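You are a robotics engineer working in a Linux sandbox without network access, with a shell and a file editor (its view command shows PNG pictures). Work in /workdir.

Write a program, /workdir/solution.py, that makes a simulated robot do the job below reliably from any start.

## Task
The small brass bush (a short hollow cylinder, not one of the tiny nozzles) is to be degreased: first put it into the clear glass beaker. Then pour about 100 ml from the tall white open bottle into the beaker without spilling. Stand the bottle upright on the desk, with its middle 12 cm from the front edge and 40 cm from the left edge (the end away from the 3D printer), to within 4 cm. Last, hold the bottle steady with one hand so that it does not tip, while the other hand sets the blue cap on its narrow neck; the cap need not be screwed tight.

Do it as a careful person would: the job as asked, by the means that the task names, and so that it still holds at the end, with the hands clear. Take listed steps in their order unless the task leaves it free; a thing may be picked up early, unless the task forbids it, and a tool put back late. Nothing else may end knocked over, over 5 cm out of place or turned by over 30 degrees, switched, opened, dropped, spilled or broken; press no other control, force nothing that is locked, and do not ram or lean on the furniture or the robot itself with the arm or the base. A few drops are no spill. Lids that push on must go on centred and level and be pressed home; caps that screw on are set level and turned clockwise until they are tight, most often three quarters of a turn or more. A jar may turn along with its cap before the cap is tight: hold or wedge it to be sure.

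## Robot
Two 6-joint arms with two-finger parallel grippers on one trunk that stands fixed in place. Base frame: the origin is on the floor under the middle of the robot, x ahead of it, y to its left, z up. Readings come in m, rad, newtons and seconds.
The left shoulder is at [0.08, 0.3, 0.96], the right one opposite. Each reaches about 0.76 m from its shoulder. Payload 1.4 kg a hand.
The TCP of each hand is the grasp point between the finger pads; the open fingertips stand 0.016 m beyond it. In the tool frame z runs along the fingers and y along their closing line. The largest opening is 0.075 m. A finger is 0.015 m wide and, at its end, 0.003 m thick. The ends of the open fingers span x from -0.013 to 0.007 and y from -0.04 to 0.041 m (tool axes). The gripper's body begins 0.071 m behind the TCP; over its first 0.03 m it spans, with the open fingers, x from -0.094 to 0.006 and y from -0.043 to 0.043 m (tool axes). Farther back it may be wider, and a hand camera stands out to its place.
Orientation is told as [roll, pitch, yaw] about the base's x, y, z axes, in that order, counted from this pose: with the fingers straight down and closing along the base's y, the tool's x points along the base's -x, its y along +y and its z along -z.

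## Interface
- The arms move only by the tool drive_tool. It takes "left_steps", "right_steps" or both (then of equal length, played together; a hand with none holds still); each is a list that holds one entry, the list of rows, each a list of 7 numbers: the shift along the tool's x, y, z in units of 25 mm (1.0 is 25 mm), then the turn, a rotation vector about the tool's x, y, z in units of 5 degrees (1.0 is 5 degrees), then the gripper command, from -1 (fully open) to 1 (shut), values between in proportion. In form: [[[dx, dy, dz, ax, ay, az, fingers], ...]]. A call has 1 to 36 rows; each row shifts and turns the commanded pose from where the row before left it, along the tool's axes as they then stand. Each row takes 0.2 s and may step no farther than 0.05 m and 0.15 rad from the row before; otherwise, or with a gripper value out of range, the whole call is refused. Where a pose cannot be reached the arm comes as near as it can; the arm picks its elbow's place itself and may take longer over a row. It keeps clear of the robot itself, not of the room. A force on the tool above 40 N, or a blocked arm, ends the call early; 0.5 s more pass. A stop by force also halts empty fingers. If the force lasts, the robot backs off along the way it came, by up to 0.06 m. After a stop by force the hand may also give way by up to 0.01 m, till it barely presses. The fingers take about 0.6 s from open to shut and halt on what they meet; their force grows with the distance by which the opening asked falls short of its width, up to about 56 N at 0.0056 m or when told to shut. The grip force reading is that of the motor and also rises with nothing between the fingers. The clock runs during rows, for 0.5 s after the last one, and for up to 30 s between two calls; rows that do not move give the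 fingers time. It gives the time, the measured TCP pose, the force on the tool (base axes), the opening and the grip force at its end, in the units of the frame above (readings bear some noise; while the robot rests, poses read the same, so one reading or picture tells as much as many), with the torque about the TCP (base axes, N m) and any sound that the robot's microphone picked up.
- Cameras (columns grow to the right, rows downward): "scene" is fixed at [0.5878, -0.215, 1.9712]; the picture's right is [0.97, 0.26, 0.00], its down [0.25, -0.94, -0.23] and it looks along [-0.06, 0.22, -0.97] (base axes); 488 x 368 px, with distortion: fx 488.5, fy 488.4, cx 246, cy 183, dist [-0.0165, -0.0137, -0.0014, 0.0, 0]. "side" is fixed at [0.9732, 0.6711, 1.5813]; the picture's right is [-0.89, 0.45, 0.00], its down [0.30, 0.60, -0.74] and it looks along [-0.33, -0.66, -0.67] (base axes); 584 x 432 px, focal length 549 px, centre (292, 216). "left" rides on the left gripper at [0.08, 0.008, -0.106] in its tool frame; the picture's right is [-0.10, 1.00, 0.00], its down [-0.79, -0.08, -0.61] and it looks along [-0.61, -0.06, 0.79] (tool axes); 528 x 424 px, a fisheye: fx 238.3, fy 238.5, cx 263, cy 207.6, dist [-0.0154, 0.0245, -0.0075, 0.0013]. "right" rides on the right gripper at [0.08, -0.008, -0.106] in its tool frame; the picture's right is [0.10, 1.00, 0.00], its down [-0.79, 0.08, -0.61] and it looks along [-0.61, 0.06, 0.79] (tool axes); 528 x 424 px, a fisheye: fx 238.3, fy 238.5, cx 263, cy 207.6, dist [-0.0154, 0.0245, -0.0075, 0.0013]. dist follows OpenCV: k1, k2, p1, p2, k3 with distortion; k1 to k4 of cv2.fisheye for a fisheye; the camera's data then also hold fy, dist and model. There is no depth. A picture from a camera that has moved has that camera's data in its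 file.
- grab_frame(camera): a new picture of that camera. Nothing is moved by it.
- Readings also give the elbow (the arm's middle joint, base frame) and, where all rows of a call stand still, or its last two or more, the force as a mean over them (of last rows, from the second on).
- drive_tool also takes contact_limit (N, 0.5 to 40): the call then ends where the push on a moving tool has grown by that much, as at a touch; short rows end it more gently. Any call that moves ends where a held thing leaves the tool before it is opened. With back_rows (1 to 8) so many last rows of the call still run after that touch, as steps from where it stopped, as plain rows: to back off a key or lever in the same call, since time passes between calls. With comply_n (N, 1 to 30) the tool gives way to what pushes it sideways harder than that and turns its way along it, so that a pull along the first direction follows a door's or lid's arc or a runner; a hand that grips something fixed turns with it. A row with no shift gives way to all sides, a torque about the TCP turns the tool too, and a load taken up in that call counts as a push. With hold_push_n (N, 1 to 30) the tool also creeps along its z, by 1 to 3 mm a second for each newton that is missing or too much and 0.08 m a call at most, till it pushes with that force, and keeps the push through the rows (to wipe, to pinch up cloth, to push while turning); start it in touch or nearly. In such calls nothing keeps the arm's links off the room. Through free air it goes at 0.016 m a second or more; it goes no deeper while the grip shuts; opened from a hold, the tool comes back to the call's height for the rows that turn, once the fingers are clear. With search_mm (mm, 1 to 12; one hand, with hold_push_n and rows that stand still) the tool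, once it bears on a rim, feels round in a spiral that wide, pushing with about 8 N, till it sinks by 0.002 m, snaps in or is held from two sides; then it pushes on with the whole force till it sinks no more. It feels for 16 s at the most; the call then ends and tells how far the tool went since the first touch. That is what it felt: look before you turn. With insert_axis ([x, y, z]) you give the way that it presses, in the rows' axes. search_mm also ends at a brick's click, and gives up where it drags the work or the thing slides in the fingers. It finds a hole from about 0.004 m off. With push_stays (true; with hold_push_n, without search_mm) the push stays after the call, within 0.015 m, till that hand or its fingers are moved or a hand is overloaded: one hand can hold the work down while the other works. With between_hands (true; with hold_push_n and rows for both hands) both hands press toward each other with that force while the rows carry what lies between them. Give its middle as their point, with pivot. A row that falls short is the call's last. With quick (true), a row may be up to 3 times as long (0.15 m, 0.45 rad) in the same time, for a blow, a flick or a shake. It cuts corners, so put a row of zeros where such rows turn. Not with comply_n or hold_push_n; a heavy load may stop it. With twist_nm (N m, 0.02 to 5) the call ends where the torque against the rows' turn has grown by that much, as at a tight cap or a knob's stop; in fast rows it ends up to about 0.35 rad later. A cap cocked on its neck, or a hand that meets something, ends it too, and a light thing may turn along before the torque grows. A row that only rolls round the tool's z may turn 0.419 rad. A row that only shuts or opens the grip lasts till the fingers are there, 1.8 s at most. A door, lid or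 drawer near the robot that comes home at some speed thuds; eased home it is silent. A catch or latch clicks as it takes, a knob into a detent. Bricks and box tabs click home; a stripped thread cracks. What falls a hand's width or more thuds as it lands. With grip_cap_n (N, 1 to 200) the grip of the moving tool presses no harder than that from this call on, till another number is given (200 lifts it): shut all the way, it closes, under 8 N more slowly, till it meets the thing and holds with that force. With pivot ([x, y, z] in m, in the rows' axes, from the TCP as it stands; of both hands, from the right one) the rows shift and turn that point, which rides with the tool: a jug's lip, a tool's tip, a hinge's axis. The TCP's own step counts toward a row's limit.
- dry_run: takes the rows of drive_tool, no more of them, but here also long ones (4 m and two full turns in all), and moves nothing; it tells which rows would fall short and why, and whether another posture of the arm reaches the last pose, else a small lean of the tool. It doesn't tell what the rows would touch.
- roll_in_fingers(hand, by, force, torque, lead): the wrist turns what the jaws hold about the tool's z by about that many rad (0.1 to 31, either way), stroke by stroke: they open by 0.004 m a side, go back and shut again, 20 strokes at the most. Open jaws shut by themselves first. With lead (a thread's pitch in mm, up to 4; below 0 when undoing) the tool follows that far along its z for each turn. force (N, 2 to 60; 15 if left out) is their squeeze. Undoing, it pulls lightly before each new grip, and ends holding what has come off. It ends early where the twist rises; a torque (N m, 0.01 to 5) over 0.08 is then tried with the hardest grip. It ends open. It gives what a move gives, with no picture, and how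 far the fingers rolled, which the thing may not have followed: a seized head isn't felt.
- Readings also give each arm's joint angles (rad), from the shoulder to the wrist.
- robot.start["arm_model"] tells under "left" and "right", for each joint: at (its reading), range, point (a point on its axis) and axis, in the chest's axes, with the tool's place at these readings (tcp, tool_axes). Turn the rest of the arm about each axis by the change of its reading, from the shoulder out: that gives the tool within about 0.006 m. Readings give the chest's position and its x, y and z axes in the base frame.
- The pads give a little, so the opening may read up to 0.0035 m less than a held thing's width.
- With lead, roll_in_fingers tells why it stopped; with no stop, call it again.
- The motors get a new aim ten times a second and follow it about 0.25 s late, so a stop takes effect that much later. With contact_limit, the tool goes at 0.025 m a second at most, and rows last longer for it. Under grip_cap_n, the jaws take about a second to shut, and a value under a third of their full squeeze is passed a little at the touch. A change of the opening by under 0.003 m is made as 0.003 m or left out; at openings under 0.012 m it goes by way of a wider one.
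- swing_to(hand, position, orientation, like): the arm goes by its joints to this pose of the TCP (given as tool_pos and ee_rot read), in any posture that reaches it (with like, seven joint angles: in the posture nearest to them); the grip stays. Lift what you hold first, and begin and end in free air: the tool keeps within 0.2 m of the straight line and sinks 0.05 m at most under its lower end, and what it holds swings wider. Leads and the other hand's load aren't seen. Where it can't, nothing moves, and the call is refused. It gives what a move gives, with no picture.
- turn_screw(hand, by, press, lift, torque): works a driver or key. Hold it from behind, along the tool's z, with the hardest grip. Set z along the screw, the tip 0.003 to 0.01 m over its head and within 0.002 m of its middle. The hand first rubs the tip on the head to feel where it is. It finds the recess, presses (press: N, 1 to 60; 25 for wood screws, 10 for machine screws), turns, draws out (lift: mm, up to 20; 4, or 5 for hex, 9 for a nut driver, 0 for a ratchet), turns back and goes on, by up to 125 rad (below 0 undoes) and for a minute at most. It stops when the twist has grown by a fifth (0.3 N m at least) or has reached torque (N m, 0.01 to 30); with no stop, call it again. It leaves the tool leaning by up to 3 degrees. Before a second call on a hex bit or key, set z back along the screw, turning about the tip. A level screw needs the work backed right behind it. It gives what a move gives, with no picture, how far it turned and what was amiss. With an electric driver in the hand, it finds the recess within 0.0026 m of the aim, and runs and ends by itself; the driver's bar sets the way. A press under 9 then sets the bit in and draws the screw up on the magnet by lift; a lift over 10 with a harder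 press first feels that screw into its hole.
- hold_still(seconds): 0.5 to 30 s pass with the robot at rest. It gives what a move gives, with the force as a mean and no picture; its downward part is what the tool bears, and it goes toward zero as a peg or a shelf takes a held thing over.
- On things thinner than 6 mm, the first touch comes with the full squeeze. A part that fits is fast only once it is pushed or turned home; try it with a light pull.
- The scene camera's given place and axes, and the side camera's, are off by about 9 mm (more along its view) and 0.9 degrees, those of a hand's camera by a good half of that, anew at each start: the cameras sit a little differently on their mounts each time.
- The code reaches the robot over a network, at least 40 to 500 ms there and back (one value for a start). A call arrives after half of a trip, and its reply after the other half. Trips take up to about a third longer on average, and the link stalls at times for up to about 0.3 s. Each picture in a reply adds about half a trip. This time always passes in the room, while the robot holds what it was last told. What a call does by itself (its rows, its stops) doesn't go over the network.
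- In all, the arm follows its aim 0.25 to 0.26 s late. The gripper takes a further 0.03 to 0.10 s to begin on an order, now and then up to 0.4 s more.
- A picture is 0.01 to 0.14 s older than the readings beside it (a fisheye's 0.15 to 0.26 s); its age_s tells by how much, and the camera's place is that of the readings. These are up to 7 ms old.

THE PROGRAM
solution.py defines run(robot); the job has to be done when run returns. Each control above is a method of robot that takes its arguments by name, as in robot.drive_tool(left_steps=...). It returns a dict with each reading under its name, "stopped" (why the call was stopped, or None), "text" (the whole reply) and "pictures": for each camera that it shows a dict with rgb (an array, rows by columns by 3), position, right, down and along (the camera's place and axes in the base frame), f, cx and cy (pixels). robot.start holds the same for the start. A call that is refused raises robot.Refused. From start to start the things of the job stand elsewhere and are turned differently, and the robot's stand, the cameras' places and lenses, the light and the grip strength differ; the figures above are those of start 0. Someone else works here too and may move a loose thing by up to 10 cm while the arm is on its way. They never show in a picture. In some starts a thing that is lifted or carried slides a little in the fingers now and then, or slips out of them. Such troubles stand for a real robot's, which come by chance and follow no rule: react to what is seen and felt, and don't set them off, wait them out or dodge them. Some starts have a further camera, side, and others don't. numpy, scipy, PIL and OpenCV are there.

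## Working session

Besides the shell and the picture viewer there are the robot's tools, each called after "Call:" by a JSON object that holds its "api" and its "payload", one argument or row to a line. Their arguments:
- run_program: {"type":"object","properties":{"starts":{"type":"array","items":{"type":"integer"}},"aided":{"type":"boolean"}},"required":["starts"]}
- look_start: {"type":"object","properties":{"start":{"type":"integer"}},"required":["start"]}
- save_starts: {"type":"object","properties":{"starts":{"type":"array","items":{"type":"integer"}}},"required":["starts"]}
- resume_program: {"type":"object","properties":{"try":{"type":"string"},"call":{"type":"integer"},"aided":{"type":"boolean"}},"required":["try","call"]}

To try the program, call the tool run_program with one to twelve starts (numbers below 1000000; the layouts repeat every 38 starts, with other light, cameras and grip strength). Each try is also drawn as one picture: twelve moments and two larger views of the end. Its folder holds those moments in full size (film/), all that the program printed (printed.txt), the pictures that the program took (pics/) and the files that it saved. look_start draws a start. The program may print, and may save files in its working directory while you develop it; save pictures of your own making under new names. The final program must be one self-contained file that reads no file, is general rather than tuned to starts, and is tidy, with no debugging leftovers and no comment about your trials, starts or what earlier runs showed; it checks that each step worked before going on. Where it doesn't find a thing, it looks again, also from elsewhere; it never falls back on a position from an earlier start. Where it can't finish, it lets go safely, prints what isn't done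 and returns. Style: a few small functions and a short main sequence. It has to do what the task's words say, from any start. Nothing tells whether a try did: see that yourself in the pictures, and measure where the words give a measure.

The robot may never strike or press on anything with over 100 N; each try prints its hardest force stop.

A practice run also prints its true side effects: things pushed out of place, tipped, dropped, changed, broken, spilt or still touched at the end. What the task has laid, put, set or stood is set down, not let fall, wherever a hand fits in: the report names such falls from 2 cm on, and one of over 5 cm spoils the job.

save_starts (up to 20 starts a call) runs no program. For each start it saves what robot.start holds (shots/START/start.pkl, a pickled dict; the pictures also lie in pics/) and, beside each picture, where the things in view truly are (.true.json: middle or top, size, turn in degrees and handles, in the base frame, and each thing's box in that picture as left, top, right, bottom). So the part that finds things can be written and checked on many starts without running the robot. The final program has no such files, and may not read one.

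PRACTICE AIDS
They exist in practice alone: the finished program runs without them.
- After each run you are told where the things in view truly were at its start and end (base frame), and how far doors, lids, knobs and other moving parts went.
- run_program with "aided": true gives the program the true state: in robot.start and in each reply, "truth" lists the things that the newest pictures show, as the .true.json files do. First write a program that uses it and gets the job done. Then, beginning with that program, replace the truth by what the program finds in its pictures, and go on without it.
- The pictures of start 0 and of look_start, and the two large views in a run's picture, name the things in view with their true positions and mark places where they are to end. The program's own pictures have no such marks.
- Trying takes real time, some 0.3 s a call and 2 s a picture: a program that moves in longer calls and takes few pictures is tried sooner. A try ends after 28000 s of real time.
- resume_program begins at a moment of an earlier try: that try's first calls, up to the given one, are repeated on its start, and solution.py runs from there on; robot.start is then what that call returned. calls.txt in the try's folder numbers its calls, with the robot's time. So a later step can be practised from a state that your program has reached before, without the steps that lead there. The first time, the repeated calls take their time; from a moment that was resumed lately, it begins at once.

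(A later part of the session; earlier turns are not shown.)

```bash
cd /workdir && cat dev/src/10_geom.py dev/src/20_see.py
```

```text
"""Degrease the brass bush: bush into the beaker, pour 100 ml, stand the bottle, set its cap on.

The hand cameras do all the finding. The same pictures calibrate the arms, whose readings are
some degrees off: the room's straight edges give a camera's bearing, the things give its place.
Poses are 4 x 4 matrices in the base frame; most helpers also take stacks of them.
"""
from contextlib import suppress
from copy import copy
from dataclasses import dataclass

import cv2
import numpy as np
from numpy import radians
from numpy.linalg import inv, norm
from scipy.optimize import least_squares
from scipy.spatial import cKDTree
from scipy.spatial.transform import Rotation

X, Y, Z = np.eye(3)
DESK_HEIGHT = 0.75
DESK_DEPTH = 0.60


class Trouble(Exception):
    """A step cannot be finished."""


class Slip(Trouble):
    """A held thing has left the fingers."""


# ---------------------------------------------------------------- poses

def shift(offset):
    offset = np.asarray(offset, float)
    pose = np.tile(np.eye(4), offset.shape[:-1] + (1, 1))
    pose[..., :3, 3] = offset
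    return pose


def turn(axis, angle=1.0):
    vector = np.asarray(axis, float) * np.asarray(angle, float)[..., None]
    pose = shift(0 * vector)
    pose[..., :3, :3] = Rotation.from_rotvec(vector.reshape(-1, 3)).as_matrix().reshape(vector.shape + (3,))
    return pose


def place(pose):
    return pose[..., :3, 3]


def rotation_vector(pose):
    return Rotation.from_matrix(pose[..., :3, :3].reshape(-1, 3, 3)).as_rotvec().reshape(place(pose).shape)


def carry(pose, points):
    return points @ pose[..., :3, :3].swapaxes(-1, -2) + place(pose)[..., None, :]


def unit(vectors):
    return vectors / (norm(vectors, axis=-1, keepdims=True) + 1e-12)


def pointing(yaw, tilt):
    """The hand's bearing with a level closing line and the fingers tilted forward from straight down."""
    return turn(Z, yaw) @ turn(Y, np.pi - np.asarray(tilt))


def line(start, end, step=0.02):
    """Poses along the straight way from start (left out) to end."""
    way, twist = place(end) - place(start), rotation_vector(inv(start) @ end)
    count = int(max(norm(way), 0.25 * norm(twist)) / step) + 1
    share = np.arange(1, count + 1) / count
    return shift(share[:, None] * way) @ start @ turn(twist, share)


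def grid(*axes):
    """All combinations of the given values, as one flat array for each axis."""
    return [a.ravel() for a in np.meshgrid(*axes, indexing='ij')]


# ---------------------------------------------------------------- kinematics

LINKS = np.array([0.264, 0.2522, 0.0739])
ELBOW_KINK = 0.2402
WRIST_TO_TCP = np.array([0.044, 0.0, 0.1666])
JOINT_LOW = np.array([-1.9, -1.5, ELBOW_KINK + 0.15, -1.5, -1.5, -2.0])
JOINT_HIGH = np.array([1.9, 2.0, 3.0, 1.5, 1.5, 2.0])


def skeleton(base, joints):
    """Shoulder, elbow, forearm's end and wrist, and the tool's pose."""
    azimuth, pitches = joints[..., 0], np.cumsum(joints[..., 1:4], -1)
    slopes = pitches - [0, ELBOW_KINK, 0]
    outward = np.stack([np.cos(azimuth), np.sin(azimuth), 0 * azimuth], -1)[..., None, :]
    links = (LINKS * np.sin(slopes))[..., None] * outward + (LINKS * np.cos(slopes))[..., None] * Z
    bones = base + np.cumsum(np.concatenate([0.02 * outward, links], -2), -2)
    tool = (shift(bones[..., 3, :]) @ turn(Z, azimuth) @ turn(Y, pitches[..., 2])
            @ turn(X, joints[..., 4]) @ turn(Z, joints[..., 5]) @ shift(WRIST_TO_TCP))
    return bones, tool


def solve_joints(base, tool, least_bend=0.0):
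    """Joint angles for a tool pose, or for the nearest one where it is too far."""
    wrist = place(tool @ shift(-WRIST_TO_TCP)) - base
    azimuth = np.arctan2(wrist[..., 1], wrist[..., 0])
    m = turn(Z, -azimuth) @ tool
    pitch = np.arctan2(m[..., 0, 2], m[..., 2, 2]) % (2 * np.pi)
    out = np.hypot(wrist[..., 0], wrist[..., 1]) - 0.02 - LINKS[2] * np.sin(pitch)
    up = wrist[..., 2] - LINKS[2] * np.cos(pitch)
    a, b = LINKS[:2]
    bend = np.arccos(np.clip((out ** 2 + up ** 2 - a * a - b * b) / (2 * a * b), -1, np.cos(least_bend)))
    shoulder = np.arctan2(out, up) - np.arctan2(b * np.sin(bend), a + b * np.cos(bend))
    elbow = bend + ELBOW_KINK
    return np.stack([azimuth, shoulder, elbow, pitch - shoulder - elbow,
                     -np.arcsin(np.clip(m[..., 1, 2], -1, 1)), np.arctan2(m[..., 1, 0], m[..., 1, 1])], -1)


# ---------------------------------------------------------------- shapes

@dataclass(eq=False)
class Thing:
    """A solid of revolution. Its own frame has the origin under its middle and z up its axis."""
    name: str
    profile: tuple        # (radius, height) from the foot to the top
    tint: tuple           # the mix of log red, green and blue in which it outshines the desk
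    contrast: float       # by about how much at the least

    @property
    def radius(self):
        return self.profile[0][0]

    @property
    def height(self):
        return self.profile[-1][1]


GREY = (1 / 3, 1 / 3, 1 / 3)
BUSH = Thing('brass bush', ((0.008, 0), (0.008, 0.016)), (1, 0, -1), 0.6)
BEAKER = Thing('beaker', ((0.035, 0), (0.035, 0.095)), GREY, 0.15)
BOTTLE = Thing('bottle', ((0.033, 0), (0.033, 0.110), (0.0135, 0.137), (0.0135, 0.155)), GREY, 0.8)
CAP = Thing('cap', ((0.017, 0), (0.017, 0.016)), (-1, 0, 1), 0.6)


def outline(thing, eye, detail=6):
    """Points round a thing's silhouette as seen from eye, both in its own frame."""
    radius, height = np.array(thing.profile, float).T
    away, above = norm(eye[..., :2], axis=-1, keepdims=True), eye[..., 2:]
    flare = np.diff(radius) / np.diff(height)
    grazing = np.arccos(np.clip((radius[1:] + flare * (above - height[1:])) / away, -1, 1))
    grazing = np.concatenate([np.pi * (above < 0), grazing, np.pi * (above > height[-1])], -1)
    knots = 2 * len(radius)
    blend = np.maximum(0, 1 - abs(np.arange((knots - 1) * detail + 1)[:, None] / detail - np.arange(knots)))
    blend = np.concatenate([blend, blend[-2::-1]])
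    angle = np.repeat(grazing, 2, -1)[..., 1:-1] @ blend.T
    angle[..., len(blend) // 2 + 1:] *= -1
    angle += np.arctan2(eye[..., 1:2], eye[..., :1])
    radius, height = blend @ np.repeat(radius, 2), blend @ np.repeat(height, 2)
    return np.stack([radius * np.cos(angle), radius * np.sin(angle), height + 0 * angle], -1)


# Cross-sections along the tool's z: (z, least x, most x, thickness). A finger's start at its pad.
FINGER = ((0.016, -0.011, 0.006, 0.003), (0.0, -0.022, 0.006, 0.009), (-0.02, -0.04, 0.006, 0.019),
          (-0.03, -0.06, 0.006, 0.025), (-0.042, -0.097, 0.006, 0.031), (-0.06, -0.097, 0.006, 0.031))
PALM = ((-0.06, -0.097, 0.008, 0.045), (-0.085, -0.097, 0.008, 0.045))
MOTOR = ((-0.085, -0.074, -0.014, 0.03), (-0.17, -0.074, -0.014, 0.03))
FINGERTIP = np.array([0.006, 0.0015, 0.016])


def hand_parts(opening):
    """The corners of each cross-section of the two fingers, the palm and the motor."""
    def sections(rows, inner, sign):
        return np.array([[(x, sign * y, z) for x, y in ((back, inner(t)), (front, inner(t)), (front, outer), (back, outer))]
                         for z, back, front, t in rows for outer in [max(inner(t), 0) + t]])
    return ([sections(FINGER, lambda t: opening / 2, sign) for sign in (1, -1)]
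            + [sections(rows, lambda t: -t, 1) for rows in (PALM, MOTOR)])


# ---------------------------------------------------------------- pictures

class View:
    """A picture from a hand's camera, with the joint readings that go with it."""

    def __init__(self, arm, picture, opening):
        self.arm, self.opening = arm, opening
        self.joints = solve_joints(arm.base, camera_pose(picture) @ inv(arm.mount))
        self.focal = np.array([picture['f'], picture['fy']])
        self.centre = np.array([picture['cx'], picture['cy']])
        angle = np.linspace(0, 1.3, 300)
        self.lens = angle, angle * np.polyval([*picture['dist'][::-1], 1], angle ** 2)
        self.rgb = cv2.GaussianBlur(picture['rgb'].astype(np.float32), (0, 0), 0.6)
        self.logs = np.log(self.rgb + 6)
        self.free = self.unhidden()
        self.lines = self.straight_edges()

    @property
    def camera(self):
        return arm_model(self.arm.base, self.joints, self.arm.errors)[1] @ mount_model(self.arm.mount, self.arm.errors)

    def pixels(self, points):
        """Where points of the camera's frame show."""
        off_axis = np.hypot(points[..., 0], points[..., 1]) + 1e-9
        bent = np.interp(np.arctan2(off_axis, points[..., 2]), *self.lens)
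        return points[..., :2] * (bent / off_axis)[..., None] * self.focal + self.centre

    def rays(self, pixels):
        flat = (pixels - self.centre) / self.focal
        angle = np.interp(norm(flat, axis=-1, keepdims=True), *self.lens[::-1])
        return np.concatenate([unit(flat) * np.sin(angle), np.cos(angle)], -1)

    def project(self, points):
        return self.pixels(carry(inv(self.camera), points))

    def unhidden(self):
        """1 where the picture shows the room, 0 on the own hand and outside the lens."""
        free = np.zeros(self.rgb.shape[:2], np.float32)
        cv2.circle(free, self.centre.astype(int).tolist(), int(1.08 * self.focal[0]), 1, -1)
        to_camera = inv(mount_model(self.arm.mount, self.arm.errors))
        for part in hand_parts(self.opening):
            for pair in zip(part, part[1:]):
                corners = np.concatenate(pair)
                points = (corners[:, None] + corners).reshape(-1, 3) / 2
                cv2.fillConvexPoly(free, cv2.convexHull(self.pixels(carry(to_camera, points)).astype(np.int32)), 0)
        return cv2.erode(free, np.ones((9, 9)), borderValue=0)

    def without(self, points, margin=3):
        """This view with what covers these points left out."""
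        view, cover = copy(self), np.zeros_like(self.free)
        cv2.fillConvexPoly(cover, cv2.convexHull(self.project(points).round().astype(np.int32)), 1)
        view.free = self.free * (1 - cv2.dilate(cover, np.ones((2 * margin + 1, 2 * margin + 1))))
        return view

    def straight_edges(self):
        """For each straight edge: the normal of its plane, the ray to its middle, its angular error."""
        grey = (16 * np.sqrt(self.rgb.mean(-1))).clip(0, 255).astype(np.uint8)
        ends = cv2.createLineSegmentDetector(cv2.LSD_REFINE_STD, 1.0, 0.6, 1.0).detect(grey)[0]
        ends = np.zeros((0, 2, 2)) if ends is None else ends.reshape(-1, 2, 2)
        length = norm(ends[:, 0] - ends[:, 1], axis=-1)
        keep = (length > 14) & (sample(self.free, ends).min(-1) > 0.5)
        rays = self.rays(ends[keep])
        return unit(np.cross(rays[:, 0], rays[:, 1])), unit(rays.sum(1)), 0.005 + 0.35 / length[keep]


def camera_pose(picture):
    axes = np.array([picture['right'], picture['down'], picture['along']]).T
    return shift(picture['position']) @ turn(Rotation.from_matrix(axes).as_rotvec())


def sample(image, pixels):
    flat = np.float32(pixels).reshape(-1, 2)
    sheet = np.resize(flat, (len(flat) // 1024 + 1, 1024, 2))
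    values = cv2.remap(image, sheet, None, cv2.INTER_LINEAR).reshape(-1, *image.shape[2:])
    return values[:len(flat)].reshape(pixels.shape[:-1] + image.shape[2:])


def pieces(pixels):
    """Middles, outward normals and lengths of the pieces of an outline in the picture."""
    step = np.diff(pixels, axis=-2)
    return pixels[..., 1:, :] - step / 2, unit(step[..., ::-1] * [-1, 1]), norm(step, axis=-1)


def silhouette(view, thing, pose, detail):
    to_camera = inv(view.camera) @ pose
    points = outline(thing, place(inv(to_camera)), detail)
    return points, *pieces(view.pixels(carry(to_camera, points)))


def match(views, thing, poses, width):
    """How well the thing stands out at each pose, from -1 to 1; hidden outline counts for nothing."""
    total, seen = 0, 0
    for view in views:
        _, middle, normal, length = silhouette(view, thing, poses, 4)
        weight = sample(view.free, middle) * length / length.sum(-1, keepdims=True)
        shade = cv2.GaussianBlur(view.logs @ np.float32(thing.tint), (0, 0), width / 3)
        step = sample(shade, middle - width * normal) - sample(shade, middle + width * normal)
        score = np.interp(step / thing.contrast, (-1, 1, 4, 8), (-1, 1, 1, 0))
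        if thing is BOTTLE:         # before the light wall, a faint edge of either sign has to do
            along = width * normal[..., ::-1] * [-1, 1]
            askew = sample(shade, middle - along) - sample(shade, middle + along)
            score = np.where(abs(step) < 0.5, 0.8 * (step ** 2 - askew ** 2) / (step ** 2 + askew ** 2 + 0.01), score)
        total = total + (weight * score).sum(-1)
        seen = seen + weight.sum(-1)
    return total / np.maximum(seen, 0.7 * np.sqrt(len(views)))


def search(views, thing, low, high, width=2.0, taken=()):
    """The best place on the desk between two corners and off the taken (spot, radius) pairs, and its match."""
    for step in (0.005, 0.0015):
        x, y = grid(*[np.arange(a, b + step, step) for a, b in zip(low, high)])
        feet = np.stack([x, y, np.full_like(x, DESK_HEIGHT)], -1)
        scores = np.concatenate([match(views, thing, shift(part), width)
                                 for part in np.array_split(feet, len(feet) // 4000 + 1)])
        for spot, radius in taken:
            scores[norm(feet - spot, axis=-1) < radius + thing.radius - 0.005] = -1
        best = feet[scores.argmax()]
        low, high = best[:2] - 0.006, best[:2] + 0.006
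    return best, scores.max()


def trace(view, thing, pose, span):
    """Looks across the expected outline for the real one.

    Gives outline points in the thing's frame, the planes through the lens that they
    are seen in, and the share of the outline that each stands for.
    """
    points, middle, normal, length = silhouette(view, thing, pose, 10)
    across = np.arange(-span - 1, span + 1.01, 0.25)
    comb = middle[:, None] + across[:, None] * normal[:, None]
    colour, shade = sample(view.rgb, comb), sample(view.logs, comb) @ thing.tint
    jump = norm(colour[:, :-8] - colour[:, 8:], axis=-1)
    rise = jump / 45 if thing is BOTTLE else (shade[:, :-8] - shade[:, 8:]) / thing.contrast
    strength = jump * np.clip(rise, 0, 1)
    peak = (strength * np.exp(-0.5 * (across[4:-4] / span) ** 2)).argmax(1)
    rows = np.arange(len(peak))
    near = np.maximum(strength - 0.7 * strength[rows, peak, None], 0) * (abs(np.arange(strength.shape[1]) - peak[:, None]) < 6)
    edge = middle + (near @ across[4:-4] / (near.sum(1) + 1e-9))[:, None] * normal
    along = normal[:, ::-1] * [-1, 1]
    askew = norm(sample(view.rgb, edge + 2 * along) - sample(view.rgb, edge - 2 * along), axis=-1) / (jump[rows, peak] + 1e-9)
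    good = (rise[rows, peak] > 0.3) & (askew < 0.7) & (sample(view.free, edge) > 0.5) & (length > 0.05)
    planes = unit(np.cross(view.rays(edge), view.rays(edge + along)))
    return ((points[1:] + points[:-1]) / 2)[good], planes[good], (length / length.sum())[good]


def soften(errors, scale=1.0):
    """Residuals whose squares grow only slowly for outliers."""
    return np.sign(errors) * scale * np.sqrt(np.log1p((errors / scale) ** 2))


def off_plane(points, planes):
    """How far points of the camera's frame lie from their planes, in about pixels."""
    return 240 * (unit(points) * planes).sum(-1)


def measure(views, thing, pose, slack, lean=1e-4, spans=(5, 3, 2)):
    """Fits a thing's pose to its outlines. Gives the pose, the traces and the share of outline that fits."""
    middle = shift(Z * thing.height / 2)
    lenses = [inv(view.camera) for view in views]
    prior = np.r_[np.broadcast_to(slack, 3), lean, lean, 0.25]       # the last is the blur's share in the size, in pixels

    def moved(change):
        return shift(change[:3]) @ pose @ middle @ turn([*change[3:5], 0]) @ inv(middle)

    def misses(change):
        return np.concatenate([off_plane(carry(lens @ moved(change), points), planes)
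                               for lens, (points, planes, _) in zip(lenses, traces)]) + change[5]

    change = np.zeros(6)
    for span in spans:
        traces = [trace(view, thing, moved(change), span) for view in views]
        shares = np.concatenate([share for _, _, share in traces])
        change = least_squares(lambda c: np.r_[soften(misses(c), span / 4) * 10 * np.sqrt(shares), c / prior],
                               change, x_scale=prior, method='lm').x
    return moved(change), traces, shares[abs(misses(change)) < 1].sum() / len(views)


def fingertips(view):
    """The fingertips that stand out against a light wall, as (point of the tool, ray) pairs."""
    found = []
    to_camera = inv(mount_model(view.arm.mount, view.arm.errors))
    for sign in (1, -1) if view.opening > 0.03 else (0,):
        tip = (FINGERTIP + Y * view.opening / 2) * [1, sign, 1]
        pixel, root = view.pixels(carry(to_camera, np.array([tip, tip + [0, sign * 0.004, -0.02]])))
        outward = unit(pixel - root)
        along, across = np.mgrid[-30:22:0.25, -24:24:0.25]
        window = pixel + along[..., None] * outward + across[..., None] * outward[::-1] * [-1, 1]
        grey = sample(view.rgb.mean(-1), window)
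        dark, light = np.percentile(grey[:40], 5), np.median(grey[-60:])
        _, labels, stats, _ = cv2.connectedComponentsWithStats(np.uint8(grey < (dark + light) / 2))
        if light < 1.6 * dark or len(stats) < 2:
            continue
        finger = labels == 1 + stats[1:, cv2.CC_STAT_AREA].argmax()
        end = finger & (along > along[finger].max() - 3)
        if along[end].max() < 20 and np.ptp(across[end]) < 10:
            found.append((tip, view.rays(window[end].mean(0) + outward)))
    return found


# ---------------------------------------------------------------- calibration

# An arm's errors: six joint offsets, the sag of three joints, the camera's turn and shift
# on its mount, the shoulder's shift. Together they leave the TCP about where it reads at the home pose.
USUAL_ERRORS = np.r_[radians([0.8, 1.6, 1.8, 4, 2, 4, 0.6, 0.9, 0.7, 0.5, 0.5, 0.5]), 0.004, 0.004, 0.006, 0.04, 0.03, 0.02]
LEVERS = np.array([[1, 0, 0], [0.7, 1, 0], [0.3, 0.4, 1]])


def joint_errors(joints, errors):
    sag = np.sin(np.cumsum(joints[..., 1:4], -1) - [0, ELBOW_KINK, 0]) @ LEVERS * errors[..., 6:9]
    return errors[..., :6] + sag @ np.eye(6)[1:4]


def mount_model(mount, errors):
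    return mount @ shift(errors[..., 12:15]) @ turn(errors[..., 9:12])


def arm_model(base, joints, errors):
    return skeleton(base + errors[..., None, 15:], joints + joint_errors(joints, errors))


def stack(groups, widths):
    """Joins the groups' arrays column by column, with a first column that tells each row's group."""
    columns = [np.concatenate([np.zeros((0, w)), *[np.reshape(g[i], (-1, w)) for g in groups]])
               for i, w in enumerate(widths)]
    return np.repeat(np.arange(len(groups)), [len(g[0]) for g in groups]).astype(int), *columns


def calibrate(arms, views, sightings, scales=(1,)):
    """Fits the arms' errors and the things' places to all that was seen.

    A sighting is (view, spot, trace); a spot is the foot of a thing, which is updated in place.
    """
    spots = list({id(spot): spot for _, spot, _ in sightings}.values())
    arm_of = [arms.index(view.arm) for view in views]
    bases = np.array([view.arm.base for view in views])[:, None]
    joints, mounts = np.array([view.joints for view in views]), np.array([view.arm.mount for view in views])
    line_view, normals, middles, spread = stack([view.lines for view in views], (3, 3, 1))
    which, points, planes, shares = stack([seen for _, _, seen in sightings], (3, 3, 1))
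    edge_view = np.array([views.index(view) for view, _, _ in sightings], int)[which]
    edge_spot = np.array([[id(s) for s in spots].index(id(spot)) for _, spot, _ in sightings], int)[which]
    tip_arm, tips, tip_rays = stack([([t for t, _ in arm.tips], [r for _, r in arm.tips]) for arm in arms], (3, 3))
    start = np.concatenate([arm.errors for arm in arms] + [spot[:2] for spot in spots])
    count = len(arms) * len(USUAL_ERRORS)
    shoulders, homes = np.array([arm.base for arm in arms])[:, None], np.array([arm.home for arm in arms])

    def residuals(values, scale):
        errors, feet = values[:count].reshape(len(arms), -1), values[count:].reshape(-1, 2)
        cameras = arm_model(bases, joints, errors[arm_of])[1] @ mount_model(mounts, errors[arm_of])
        axes = cameras[line_view, :3, :3]
        askew = np.einsum('nij,nj->ni', axes, normals) / np.sqrt(1.05 - np.einsum('nij,nj->ni', axes, middles) ** 2)
        askew = np.take_along_axis(askew, abs(askew).argmin(1)[:, None], 1) / spread
        in_room = points + np.c_[feet, np.full(len(feet), DESK_HEIGHT)][edge_spot]
        missed = off_plane(carry(inv(cameras)[edge_view], in_room[:, None])[:, 0], planes)
        lenses = inv(mount_model(np.array([arm.mount for arm in arms]), errors))
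        return np.r_[0.5 * scale * np.tanh(askew[:, 0] / scale),
                     soften(missed, scale ** 2) * 5 * np.sqrt(shares[:, 0]),
                     soften(800 * (unit(carry(lenses[tip_arm], tips[:, None])[:, 0]) - tip_rays), 3 * scale).ravel(),
                     place(arm_model(shoulders, homes, errors)[1] - skeleton(shoulders, homes)[1]).ravel() / 0.002,
                     (errors / USUAL_ERRORS).ravel(), (values - start)[count:] / 0.1]

    values = start
    for scale in scales:
        values = least_squares(residuals, values, args=(1.5 * scale,), x_scale=0.01, method='lm', ftol=1e-4).x
    for arm, errors in zip(arms, values[:count].reshape(len(arms), -1)):
        arm.errors = errors
    for spot, foot in zip(spots, values[count:].reshape(-1, 2)):
        spot[:2] = foot
```

```bash
cd /workdir && cat dev/src/25_arm.py dev/src/28_plan.py
```

```text
# ---------------------------------------------------------------- arms

FULL_OPENING = 0.075


@dataclass
class Hand:
    """How wide a hand is open, what it holds, and that thing's pose in the tool's frame."""
    opening: float = FULL_OPENING
    load: Thing = None
    hold: np.ndarray = None


class Arm:
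    """One arm. Joint angles are as read; poses are true ones, by the calibration so far."""

    def __init__(self, robot, name):
        self.robot, self.name = robot, name
        self.side = 1 if name == 'left' else -1
        self.base = np.array([0.06, 0.3 * self.side, 0.96])
        self.errors, self.tips = np.zeros(len(USUAL_ERRORS)), []
        self.note(robot.start)
        self.mount = inv(skeleton(self.base, self.joints)[1]) @ camera_pose(robot.start['pictures'][name])
        self.home, self.aim, self.grip = self.joints, self.joints, -1.0
        self.load, self.hold = None, None       # the held thing and its pose in the tool's frame

    def note(self, reply):
        bearing = Rotation.from_euler('xyz', reply[f'{self.name}_ee_rot']).as_rotvec()
        self.joints = solve_joints(self.base, shift(reply[f'{self.name}_tool_pos']) @ turn(bearing) @ turn(Y, np.pi))
        self.opening, self.time = reply[f'{self.name}_grip_width'], reply['time']

    @property
    def pose(self):
        return arm_model(self.base, self.joints, self.errors)[1]

    @property
    def hand(self):
        return Hand(self.opening, self.load, self.hold)

    @property
    def holds(self):
        """Whether the fingers are still as far apart as the load is wide."""
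        return self.load is not None and self.opening > 1.6 * self.load.radius - 0.003

    def azimuth(self, spot):
        return np.arctan2(spot[1] - self.base[1], spot[0] - self.base[0])

    def joints_for(self, poses):
        joints = solve_joints(self.base + self.errors[15:], poses)
        return joints - joint_errors(joints, self.errors)

    def room(self, poses):
        """About how far each pose is within reach."""
        joints = self.joints_for(poses)
        stretch = np.cos((solve_joints(self.base + self.errors[15:], poses)[..., 2] - ELBOW_KINK) / 2)
        slack = np.delete(np.minimum(joints - JOINT_LOW, JOINT_HIGH - joints), 2, -1).min(-1)
        return np.where(stretch < 0.998, np.minimum(0.1 * slack, 0.003 + 0.998 - stretch), -1)

    def paced(self, way, speed):
        """One set of joint angles for each row along a way, which starts and ends gently."""
        way = np.concatenate([np.linspace(a, b, 8) for a, b in zip(way, way[1:])])
        tools, steps = skeleton(self.base, way)[1], abs(np.diff(way, axis=0))
        moves = inv(tools[:-1]) @ tools[1:]
        effort = np.max([steps.max(1) / 0.1, steps[:, 2] / (0.15 * np.maximum(way[1:, 2] - ELBOW_KINK, 0.2)),
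                         norm(place(moves), axis=1) / 0.035, norm(rotation_vector(moves), axis=1) / 0.12], 0)
        effort = np.r_[0, np.cumsum(effort / speed + 1e-9)]
        index = np.arange(int(effort[-1]) + 1)
        if len(index) > 2:
            index = np.arange(len(index) + 2)
        pace = np.minimum(np.minimum(index + 1, len(index) - index), 3)
        return np.stack([np.interp(np.cumsum(pace) / pace.sum() * effort[-1], effort, q) for q in way.T], -1)

    def drive(self, aims, **options):
        """Commands these joint angles, one set a row. Tells whether all rows ran."""
        for first in range(0, len(aims), 36):
            tools = skeleton(self.base, np.vstack([self.aim, aims[first:first + 36]]))[1]
            moves = inv(tools[:-1]) @ tools[1:]
            rows = np.c_[place(moves) / 0.025, rotation_vector(moves) / radians(5), np.full(len(moves), self.grip)]
            reply = self.robot.drive_tool(**{f'{self.name}_steps': [rows.tolist()]}, **options)
            self.note(reply)
            halted = reply['stopped'] or norm(place(tools[-1] - skeleton(self.base, self.joints)[1])) > 0.045
            self.aim = self.joints if halted else aims[first:first + 36][-1]
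            if self.load is not None and not self.holds:
                lost, self.load = self.load, None
                raise Slip(f'the {lost.name} does not stay in the fingers')
            if halted:
                return False
        return True

    def follow(self, way, speed=1.0, **options):
        """Goes through these joint angles. The command leads them by what the soft joints have trailed."""
        commanded, reached = skeleton(self.base, np.array([self.aim, self.joints]))[1]
        lead = shift(place(commanded - reached).clip(-0.022, 0.022))
        twist = turn(rotation_vector(inv(reached) @ commanded).clip(-0.05, 0.05))
        aims = solve_joints(self.base, lead @ skeleton(self.base, np.reshape(way, (-1, 6)))[1] @ twist, least_bend=0.14)
        return self.drive(self.paced(np.vstack([self.aim, aims]), speed), **options)

    def reach(self, poses, speed):
        """Goes through these poses, and on to the last if it is stopped on the way."""
        way = self.joints_for(poses).reshape(-1, 6)
        for _ in range(3):
            if self.follow(way, speed):
                return
            way = way[min(abs(way - self.joints).max(1).argmin() + 1, len(way) - 1):]
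        raise Trouble(f'the {self.name} arm is blocked')

    def settle(self, pose, within=0.002, tries=5):
        """Corrects the command until the hand is at the pose."""
        for _ in range(tries):
            if norm(place(self.pose - pose)) < within and norm(rotation_vector(inv(pose) @ self.pose)) < 10 * within:
                break
            self.follow(self.joints_for(pose))

    def glide(self, pose, stride=1.0, speed=0.5):
        """Goes straight to the pose, aiming anew after each stride. Tells whether nothing stopped it."""
        return all(self.follow(self.joints_for(line(self.pose, goal)), speed) for goal in line(self.pose, pose, stride))

    def rise(self):
        """Goes straight up out of the things on the desk, as far as the arm reaches."""
        poses = shift(np.outer(np.arange(0.02, DESK_HEIGHT + 0.2 - place(self.pose)[2], 0.02), Z)) @ self.pose
        poses = poses[np.cumprod(self.room(poses) > 0).astype(bool)]
        if len(poses):
            self.follow(self.joints_for(poses), 0.7)

    def rest(self, rows=1, **options):
        return self.drive(np.tile(self.aim, (rows, 1)), **options)

    def press(self, force, search_mm):
        """Presses straight down, feeling round for the way in."""
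        reply = self.robot.drive_tool(**{f'{self.name}_steps': [[[0] * 6 + [self.grip]] * 5]}, hold_push_n=force,
                                      search_mm=search_mm, insert_axis=(-self.pose[2, :3]).tolist())
        DBG('  press', reply['text'][:330].replace('\n', ' | '))
        self.note(reply)
        self.aim = self.joints

    def open(self, width=FULL_OPENING):
        self.grip = max(1 - 2 * width / FULL_OPENING, -1.0)
        self.load = None
        self.rest(2)

    def squeeze(self, force):
        self.grip = 1.0
        self.rest(5, grip_cap_n=force)

    def look(self, rows=1):
        if rows:
            self.rest(rows)
        return View(self, self.robot.grab_frame(camera=self.name)['pictures'][self.name], self.opening)


# ---------------------------------------------------------------- clearance

def box(low, high):
    """A block: its middle, its half sizes, and a radius that is added round its plan."""
    return [*np.add(low, high) / 2, *np.subtract(high, low) / 2, 0]


def post(x, y, radius, height, foot=0.0):
    return [x, y, foot + height / 2, 0, 0, height / 2, radius]


TRUNK = box((-0.4, -0.45, 0), (0.17, 0.45, 0.94))
# The workplace, from the desk's front left corner.
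FURNISHINGS = np.array([
    box((0.05, 0.09, -0.7), (0.7, 1, 0.17)),         # next desk
    box((0.68, -2, -0.7), (1, 1, 2)),                # wall
    box((0.47, -2, 0.41), (1, 1, 2)),                # bins on the wall
    box((0, -2, 0), (0.7, -0.76, 0.7)),              # printer
    box((0.2, -0.72, 0), (0.32, -0.61, 0.25)),       # test tower and spray bottle
    post(0.412, -0.553, 0.085, 0.075),               # bowl
    post(0.061, -0.585, 0.055, 0.005),               # note pad
    post(0.268, -0.452, 0.045, 0.015)])              # nozzle packet


def block_distance(points, block):
    x, y, up = np.moveaxis(abs(points - np.float32(block[:3])) - np.float32(block[3:6]), -1, 0)
    flat = np.hypot(x.clip(0), y.clip(0)) + np.maximum(x, y).clip(None, 0) - np.float32(block[6])
    return np.hypot(flat.clip(0), up.clip(0)) + np.maximum(flat, up).clip(None, 0)


def between(a, b, spacing):
    """Evenly spread blends of two arrays of points, ends included."""
    return np.linspace(a, b, int(norm(a - b, axis=-1).max() / spacing) + 2)


def hand_points(opening, spacing=0.035):
    """Points on the hand, in the tool's frame."""
    points = []
    for part in hand_parts(opening):
        for a, b in zip(part, part[1:]):
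            sheet = between(a, b, spacing)
            sheet = between(sheet[..., [0, 3], :], sheet[..., [1, 2], :], 0.025)
            points.append(between(sheet[..., 0, :], sheet[..., 1, :], 0.032).reshape(-1, 3))
    return np.unique(np.concatenate(points).round(5), axis=0)


def thing_points(thing):
    rings = np.concatenate([between(np.array(a), np.array(b), 0.03)[:-1] for a, b in zip(thing.profile, thing.profile[1:])]
                           + [[thing.profile[-1]]])
    return carry(turn(Z, np.arange(12) * np.pi / 6), rings[:, :1] * X + rings[:, 1:] * Z).reshape(-1, 3)


def arm_balls(arm, joints, hand):
    """Balls that cover the arm from its elbow on, and its load: middles, radii, and which may touch the desk."""
    bones, tool = arm_model(arm.base, joints, arm.errors)
    unturned = arm_model(arm.base, joints * [1, 1, 1, 1, 0, 0], arm.errors)[1]
    links = np.concatenate([np.linspace(bones[..., 1, :], bones[..., 2, :], 6, axis=-2), bones[..., 3:, :],
                            carry(unturned, np.array([[-0.105, 0, -0.175]]))], -2)
    camera = place(arm.mount) + np.outer([0.005, -0.025, -0.055], X) - 0.005 * Z
    own = hand_points(hand.opening)
    held = np.zeros((0, 3)) if hand.load is None else carry(hand.hold, thing_points(hand.load))
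    middles = np.concatenate([links, carry(tool, np.concatenate([camera, own, held]))], -2)
    counts = [links.shape[-2], len(camera), len(own), len(held)]
    low = np.r_[np.zeros(sum(counts[:2]), bool), own[:, 2] > -0.025, np.ones(len(held), bool)]
    return np.float32(middles), np.repeat([0.04, 0.013, 0, 0], counts), low


class Space:
    """What one arm has to keep clear of: the desk, some blocks and the other arm."""

    def __init__(self, arm, blocks, other):
        self.arm, self.blocks = arm, blocks
        middles, radii, _ = other
        self.trees = {radius: cKDTree(middles[..., radii == radius, :].reshape(-1, 3)) for radius in set(radii)}

    def gaps(self, joints, hand, landing=False):
        """The least gap at each set of joint angles. In landing, fingertips and load may near the desk."""
        middles, radii, low = arm_balls(self.arm, joints, hand)
        gaps = middles[..., 2] - DESK_HEIGHT + landing * (0.006 + 0.02 * low)
        for block in self.blocks:
            gaps = np.minimum(gaps, block_distance(middles, block))
        for radius, tree in self.trees.items():
            gaps = np.minimum(gaps, tree.query(middles, distance_upper_bound=0.09 + radius)[0] - radius - 0.004)
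        return (gaps - radii).min(-1)

    def margins(self, ways, hand):
        """For each row of poses, the least gap or spare reach; 0.025 and more count as plenty."""
        margins = np.minimum(self.arm.room(ways).min(-1), 0.025)
        for part in np.array_split(np.flatnonzero(margins > 0), len(ways) // 100 + 1):
            if len(part):
                gaps = self.gaps(self.arm.joints_for(ways[part]), hand, landing=True)
                margins[part] = np.minimum(margins[part], gaps.min(-1))
        return margins

    def route(self, goal, hand):
        """Joint angles of a short way to the goal with clearance, by two random via points; or None."""
        arm, chance = self.arm, np.random.default_rng(0)
        ends = np.array([arm.joints, arm.joints_for(goal)])
        end_poses = arm_model(arm.base, ends, arm.errors)[1]
        end_gaps = self.gaps(ends, hand)
        offsets, spread = np.zeros((1, 2, 5)), np.array([0.08, 0.08, 0.08, 0.3, 0.2])
        for attempt in range(7):
            vias = shift(offsets[..., :3] + place(end_poses)) @ turn(Z, offsets[..., 3]) @ shift(-place(end_poses)) @ end_poses
            vias = solve_joints(arm.base, skeleton(arm.base, arm.joints_for(vias @ turn(Y, offsets[..., 4])))[1], least_bend=0.5)
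            vias = vias.clip(JOINT_LOW, JOINT_HIGH)
            if not attempt:
                vias = ends[None]
            knots = np.stack(np.broadcast_arrays(ends[0], vias[:, 0], vias[:, 1], ends[1]), 1)
            ways = np.concatenate([np.linspace(knots[:, i], knots[:, i + 1], n, axis=1) for i, n in enumerate((8, 18, 8))], 1)
            track = place(arm_model(arm.base, ways, arm.errors)[1])
            wanted = (end_gaps + 0.4 * norm(track[:, :, None] - place(end_poses), axis=-1)).min(-1).clip(None, 0.03)
            lack = (wanted - self.gaps(ways, hand)).max(1).clip(0.002)
            length = (norm(np.diff(track, axis=1), axis=-1) + 0.1 * abs(np.diff(ways, axis=1)).max(-1)).sum(1)
            best = np.argmin(length + 40 * lack)
            if lack[best] < 0.004 and attempt != 1:
                break
            guess = offsets[best] if attempt else np.array([-0.02, 0, 0.06, 0, 0])
            offsets = np.r_[offsets[best, None], guess + spread * 0.8 ** attempt * chance.normal(size=(50, 2, 5))]
        return knots[best, 1:] if lack[best] < 0.02 else None
```

```bash
cd /workdir && cat dev/src/30_scene.py dev/src/40_steps.py
```

```text
# ---------------------------------------------------------------- the desk

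WORK_AREA = np.array([[0.15, -0.36], [0.9, 0.36]])


def on_desk(point):
    return np.array([point[0], point[1], DESK_HEIGHT])


def edge_contrast(views, axis, level, span, outward):
    """How clearly the dark desk ends along each of the lines at which coordinate axis has a level."""
    points = np.zeros((len(level), 40, 3)) + DESK_HEIGHT * Z
    points[..., axis], points[..., 1 - axis] = level[:, None], np.linspace(*span, 40)
    total, seen = 0, 0
    for view in views:
        inner, outer = (view.project(points + side * outward * np.eye(3)[axis]) for side in (-0.006, 0.006))
        above = (level - place(view.camera)[axis]) * outward > 0
        weight = sample(view.free, inner) * sample(view.free, outer) * above[:, None]
        shade = view.logs.mean(-1)
        total = total + (weight * np.clip(sample(shade, outer) - sample(shade, inner), -0.5, 0.5)).sum(-1)
        seen = seen + weight.sum(-1)
    return 2 * total / (seen + 20)


def find_corner(views):
    """The desk's front left corner."""
    fronts = np.arange(0.05, 0.6, 0.002)
    depthwise = (edge_contrast(views, 0, fronts, (-0.15, 0.2), -1)
                 + edge_contrast(views, 0, fronts + DESK_DEPTH, (-0.05, 0.2), 1))
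    front = fronts[depthwise.argmax()]
    lefts = np.arange(0.1, 0.55, 0.002)
    sideways = edge_contrast(views, 1, lefts, (front + 0.05, front + DESK_DEPTH - 0.05), 1)
    if min(depthwise.max(), sideways.max()) < 0.3:
        return None
    return np.array([front, lefts[(sideways > 0.2).argmax()] + 0.006, DESK_HEIGHT])


class Scene:
    """Where the things stand, and the views that tell so."""

    def __init__(self, arms):
        self.arms, self.views, self.sightings = arms, [], []
        self.spots, self.corner = {}, None

    def refit(self, scales=(1,)):
        calibrate(self.arms, self.views, self.sightings, scales)

    def sight(self, view, thing, spot, slack=0.004):
        """Enters the thing's outline in this view as evidence, if it shows well at that spot."""
        pose, (seen,), share = measure([view], thing, shift(spot), slack)
        if share > 0.4:
            self.sightings.append((view, spot, seen))
        return place(pose) if share > 0.4 else None

    def first_fit(self):
        """Calibrates from scratch by the two things that a single picture shows for sure."""
        self.sightings = []
        self.refit((8, 4, 2, 1))
        for thing in (CAP, BOTTLE):
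            finds = []
            for view in self.views:
                foot, score = search([view], thing, *WORK_AREA, width=3.5)
                pose, (seen,), share = measure([view], thing, shift(foot), 0.02, spans=(8, 5, 3, 2))
                if score > 0.5 and share > 0.5:
                    finds.append((view, place(pose), seen))
            if finds:
                spot = on_desk(np.median([foot for _, foot, _ in finds], axis=0))
                self.sightings += [(view, spot, seen) for view, foot, seen in finds if norm(foot - spot) < 0.07]
        self.refit((4, 2, 1))

    def study(self):
        """Finds the desk and the things in all views so far. Tells whether none is missing."""
        self.first_fit()
        self.corner = find_corner(self.views)
        if self.corner is None:
            return False
        self.spots, self.sightings = {}, []
        for thing in (BOTTLE, CAP, BUSH, BEAKER):
            spot, score = search(self.views, thing, *self.desk_area(), taken=self.taken(thing))
            DBG(thing.name, round(score, 2), end=' ')
            if score > 0.35:
                self.spots[thing] = spot
                for view in self.views:
                    self.sight(view, thing, spot)
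        self.refit()
        return len(self.spots) == 4

    def desk_area(self):
        return self.corner[:2] + [0, -0.66], self.corner[:2] + [DESK_DEPTH, 0]

    def taken(self, but):
        return [(spot, thing.radius) for thing, spot in self.spots.items() if thing is not but]

    def space(self, arm, skip=(), more=(), other=None):
        """What the arm must keep clear of. other may give the other arm's joints and hand as they will be."""
        if self.corner is None:
            blocks = [box((0.15, -1, 0), (1, 1, 0.9))]
        else:
            blocks = [*FURNISHINGS + np.r_[self.corner, np.zeros(4)]]
        for thing, spot in self.spots.items():
            if thing not in skip:
                blocks += [post(*spot[:2], radius, height, spot[2]) for radius, height in thing.profile[1::2]]
        partner = self.partner(arm)
        return Space(arm, [TRUNK, *blocks, *more], arm_balls(partner, *other or (partner.joints, partner.hand)))

    def partner(self, arm):
        return self.arms[1 - self.arms.index(arm)]

    def travel(self, arm, pose, speed=1.0):
        """Takes the hand to the pose by a clear way."""
        for _ in range(3):
            route = self.space(arm).route(pose, arm.hand)
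            if route is None:
                break
            if all(arm.follow(joints, speed) for joints in route if abs(joints - arm.joints).max() > 0.03):
                return arm.settle(pose, 0.004, 3)
        raise Trouble(f'the {arm.name} arm finds no clear way')

    def park(self, arm):
        self.travel(arm, posture(arm, *PARKED))

    def find(self, view, thing, foot, lead=None):
        """The thing's foot near the given one, and its trace; or None.

        With lead, a place farther off is taken instead if its match is better by that much.
        """
        if thing is BEAKER and BOTTLE in self.spots:
            view = view.without(self.spots[BOTTLE] + thing_points(BOTTLE))
        eye = on_desk(place(view.camera))
        width = np.clip(0.9 / norm(foot - place(view.camera)), 2, 6)
        near, score = search([view], thing, foot[:2] - 0.012, foot[:2] + 0.012, width)
        if lead and score + lead < 1 and sample(view.free, view.project(foot + thing_points(thing))).mean() > 0.3:
            other, rival = search([view], thing, foot[:2] - 0.13, foot[:2] + 0.13, width, [*self.taken(thing), (eye, 0.04)])
            if rival > score + 0.1: DBG('    find', thing.name, round(score, 2), round(rival, 2), (other - foot).round(3))
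            if rival > max(score + lead, 0.55):
                near, score = other, rival
        pose, (seen,), share = measure([view], thing, shift(near), 0.005, spans=(8, 5, 3, 2))
        self.last = round(score, 2), round(share, 2); DBG(end='')
        if score > 0.35 and share > 0.42:
            return place(pose), seen
        return None

    def watch(self, arm, target):
        """Takes a picture and learns from it. Tells whether it shows the target."""
        view, shown = arm.look(), []
        for thing, spot in self.spots.items():
            found = self.find(view, thing, spot, 0.2 if thing is target else 0.45)
            if thing is target: DBG('    watch', thing.name, *self.last, found and (1e3 * (found[0] - spot)).round(1))
            if found:
                if norm(found[0] - spot) > 0.02:
                    DBG('  MOVED', thing.name, (found[0] - spot).round(3))
                    self.spots[thing] = on_desk(found[0])
                self.sightings.append((view, self.spots[thing], found[1]))
                shown.append(thing)
        self.views.append(view)
        self.refit()
        return target in shown

    def glance(self, arm, thing, foot):
        """The foot of a thing close by, as seen from where the hand is now; None if it is not there."""
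        found = self.find(arm.look(), thing, foot)
        DBG('    glance', thing.name, *self.last, found and (1e3 * (found[0] - foot)).round(1))
        if found and norm(found[0] - foot) < 0.012:
            return found[0]
        return None

    def seek(self, thing):
        """Looks all over the desk for a thing that is not where it was."""
        self.spots.pop(thing, None)
        free = [arm for arm in self.arms if arm.load is not BOTTLE]
        for arm in free:
            arm.rise()
            self.park(arm)
        for lookouts in LOOKOUTS:
            for arm in free:
                views = []
                for lookout in lookouts:
                    with suppress(Trouble):
                        self.travel(arm, posture(arm, *lookout))
                        views.append(arm.look())
                self.park(arm)
                spot, score = search(views, thing, *self.desk_area(), taken=self.taken(thing)) if views else (None, 0)
                DBG('  seek', thing.name, arm.name, score, spot)
                if score > 0.5:
                    self.spots[thing] = spot
                    return
        raise Trouble(f'the {thing.name} is not found')


# ---------------------------------------------------------------- survey

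# Poses of the left hand, mirrored for the right one: x, y, z, and yaw and tilt in degrees.
PARKED = (0.27, 0.33, 1.03, 0, 12)
LOOKOUTS = (((0.28, 0.17, 1.0, -18, 10), (0.42, 0.02, 1.0, -12, 20), (0.52, 0.12, 1.0, -62, 30)),
            ((0.4, 0.2, 1.0, -35, 20), (0.54, 0.1, 0.99, -5, 38), (0.42, -0.03, 0.98, -35, 30)))


def posture(arm, x, y, z, yaw, tilt):
    return shift([x, y * arm.side, z]) @ pointing(radians(yaw) * arm.side, radians(tilt))


def sight_fingertips(scene, arm):
    """Holds the fingers up against the wall, open and shut, to learn how the camera sits."""
    for across in (0.08, 0.02, 0.14):
        arm.follow(arm.joints_for(posture(arm, 0.48, across * arm.side, 0.99, -5, 50)))
        for width in (0, FULL_OPENING):
            arm.open(width)
            view = arm.look()
            arm.tips += fingertips(view)
        scene.views.append(view)
        if len(arm.tips) >= 3:
            break


def survey(scene):
    """Looks over the desk with both hands, from more places if need be, until all things are found."""
    for arm in scene.arms:
        arm.glide(posture(arm, *PARKED), speed=1.0)
    for lookouts in LOOKOUTS:
        for arm in scene.arms:
            for lookout in lookouts:
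                arm.follow(arm.joints_for(posture(arm, *lookout)))
                scene.views.append(arm.look())
            if not arm.tips:
                sight_fingertips(scene, arm)
            arm.follow(arm.joints_for(posture(arm, *PARKED)))
        if scene.study():
            return
    raise Trouble('not all things are found')


# ---------------------------------------------------------------- picking up

PAD = np.array([-0.003, 0.0, 0.009])       # where the fingertips bear on a small thing


def risk(margins):
    return np.where(margins > 0, np.exp(-margins.clip(0) / 0.005), np.inf)


def pinches(arm, thing, spot, opening, tilts, rolls):
    """Ways down to a fingertip grasp of a small thing, from its foot; and what speaks against each."""
    yaw, tilt, roll, high, back = grid(radians(np.arange(-80, 81, 10)), radians(tilts), radians(rolls),
                                       (0.004, 0.007, 0.009, 0.011), (0, 0.03))
    bearing = pointing(yaw + arm.azimuth(spot), tilt) @ turn(Z, roll)
    held, apart = (carry(bearing, FINGERTIP - PAD + np.outer([half, -half - 0.003], Y))[..., 2]
                   for half in (thing.radius - 0.0015, opening / 2 + 0.0015))
    height = high - held.max(-1)
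    grasps = shift(height[:, None] * Z) @ bearing @ shift(-PAD)
    away = 0.055 * Z + back[:, None] * unit(arm.base - spot)
    ways = shift(away[:, None] * [[1], [0.35], [0]]) @ grasps[:, None]
    faults = np.exp((high - 0.014) / 0.003) + 0.5 * roll ** 2 + 0.01 * (abs(yaw) + abs(tilt - 0.5))
    keep = height + apart.min(-1) > 0
    return ways[keep], faults[keep]


def hover(scene, thing, plan):
    """Brings a hand to the start of a way that plan() gives, and makes sure that the thing is still there."""
    for _ in range(5):
        spot = scene.spots[thing].copy()
        arm, opening, way = plan()
        if arm.load is None and abs(arm.opening - opening) > 0.004:
            arm.open(opening)
        scene.travel(arm, shift(spot) @ way[0])
        if not scene.watch(arm, thing):
            scene.seek(thing)
        elif norm(scene.spots[thing] - spot) > 0.015:
            scene.park(arm)
        else:
            return arm, way
    raise Trouble(f'the {thing.name} is not found where it was')


def close_in(scene, thing, plan):
    """Takes a hand along the way that plan() gives, by sight. Gives the arm, the way and the thing's foot."""
    for _ in range(4):
        arm, way = hover(scene, thing, plan)
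        foot = scene.spots[thing]
        arm.settle(shift(foot) @ way[0])
        for pose in way[1:]:
            foot = scene.glance(arm, thing, foot)
            if foot is None or not arm.glide(shift(foot) @ pose, 0.015):
                break
            arm.settle(shift(foot) @ pose, 0.0015, 4)
            DBG('  at', (1e3 * (place(arm.pose) - place(shift(foot) @ pose))).round(1))
        else:
            return arm, shift(foot) @ way, foot
        arm.glide(shift(scene.spots[thing]) @ way[0])
    raise Trouble(f'the {thing.name} cannot be reached')


def pick_up(scene, thing, plan, force):
    """Grasps and lifts the thing. Gives the arm that holds it."""
    for _ in range(4):
        arm, way, foot = close_in(scene, thing, plan)
        opening = arm.opening
        arm.squeeze(force)
        arm.load, arm.hold = thing, inv(arm.pose) @ shift(foot)
        DBG('  grasped', arm.opening)
        with suppress(Slip):
            if arm.holds:
                arm.glide(shift(0.04 * Z) @ arm.pose if thing is BOTTLE else way[0])
                del scene.spots[thing]
                return arm
        DBG('  MISSED')
        arm.open(opening)
        arm.glide(way[0])
    raise Trouble(f'the {thing.name} does not stay in the fingers')


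# ---------------------------------------------------------------- the bush

def plan_bush(scene):
    spot, options = scene.spots[BUSH], []
    for arm in scene.arms:
        for opening, rolls in ((0.04, (0,)), (0.03, (-30, -20, 20, 30))):
            ways, faults = pinches(arm, BUSH, spot, opening, (0, 15, 30, 40, 45, 49, 52, 54, 56, 58, 60, 62), rolls)
            margins = scene.space(arm, [BUSH]).margins(shift(spot) @ ways, Hand(opening))
            faults = faults + risk(margins)
            options.append((faults.min(), arm, opening, ways[faults.argmin()]))
            if faults.min() < 0.2:
                break
    fault, *choice = min(options, key=lambda option: option[0])
    DBG('  plan_bush', round(fault, 2), choice[0].name, choice[1], 'yaw,tilt,roll', np.degrees(Rotation.from_matrix(choice[2][-1][:3, :3]).as_euler('ZYZ') * [1, -1, 1] + [0, np.pi, 0]).round(), 'z', place(choice[2][-1])[2].round(4))
    if fault == np.inf:
        raise Trouble('the bush is out of reach')
    return choice


def plan_drop(scene, arm):
    """The way down into the beaker, from its foot, that takes the held bush deepest."""
    spot = scene.spots[BEAKER]
    yaw, tilt, ahead = grid(radians(np.arange(-60, 61, 15)), radians(np.arange(0, 95, 5)), np.arange(-0.012, 0.017, 0.004))
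    heading = yaw + arm.azimuth(spot)
    poses = turn(Z, heading) @ shift(ahead[:, None] * X) @ pointing(0, tilt) @ shift(-PAD)
    points = carry(poses, hand_points(0.022, 0.003))
    depth = np.where(norm(points[..., :2], axis=-1) > BEAKER.radius - 0.006, points[..., 2], 1).min(-1)
    ways = np.stack([shift(Z * (BEAKER.height + 0.03)) @ poses, shift(np.outer(BEAKER.height - depth, Z)) @ poses], 1)
    faults = risk(scene.space(arm, [BEAKER]).margins(shift(spot) @ ways, arm.hand)) - 20 * depth + 0.01 * abs(yaw)
    i = faults.argmin(); DBG('  plan_drop', faults[i].round(2), np.degrees([yaw[i], tilt[i]]), ahead[i].round(3), 'depth', depth[i].round(3))
    if faults.min() == np.inf:
        raise Trouble('the beaker is out of reach')
    return arm, arm.opening, ways[faults.argmin()]


def bush_inside(view, foot):
    """Whether a patch of brass shows on the floor of the beaker."""
    x, y = grid(*[np.linspace(-1, 1, 60) * BEAKER.radius] * 2)
    pixels = view.project(foot + np.c_[x, y, np.full(len(x), 0.012)][np.hypot(x, y) < BEAKER.radius - 0.004])
    shade = sample(view.logs, pixels) @ BUSH.tint
    brass = (shade > np.median(shade) + BUSH.contrast / 2) * sample(view.free, pixels)
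    DBG('  bush_inside', brass.mean().round(3))
    return brass.mean() > 0.02


def drop_bush(scene):
    for _ in range(4):
        with suppress(Slip):
            arm = pick_up(scene, BUSH, lambda: plan_bush(scene), 20)
            arm, way, foot = close_in(scene, BEAKER, lambda: plan_drop(scene, arm))
            arm.open(0.022)
            arm.glide(way[0], 0.015)
        if bush_inside(arm.look(), scene.spots[BEAKER]):
            return scene.park(arm)
        scene.seek(BUSH)
    raise Trouble('the bush is not in the beaker')
```

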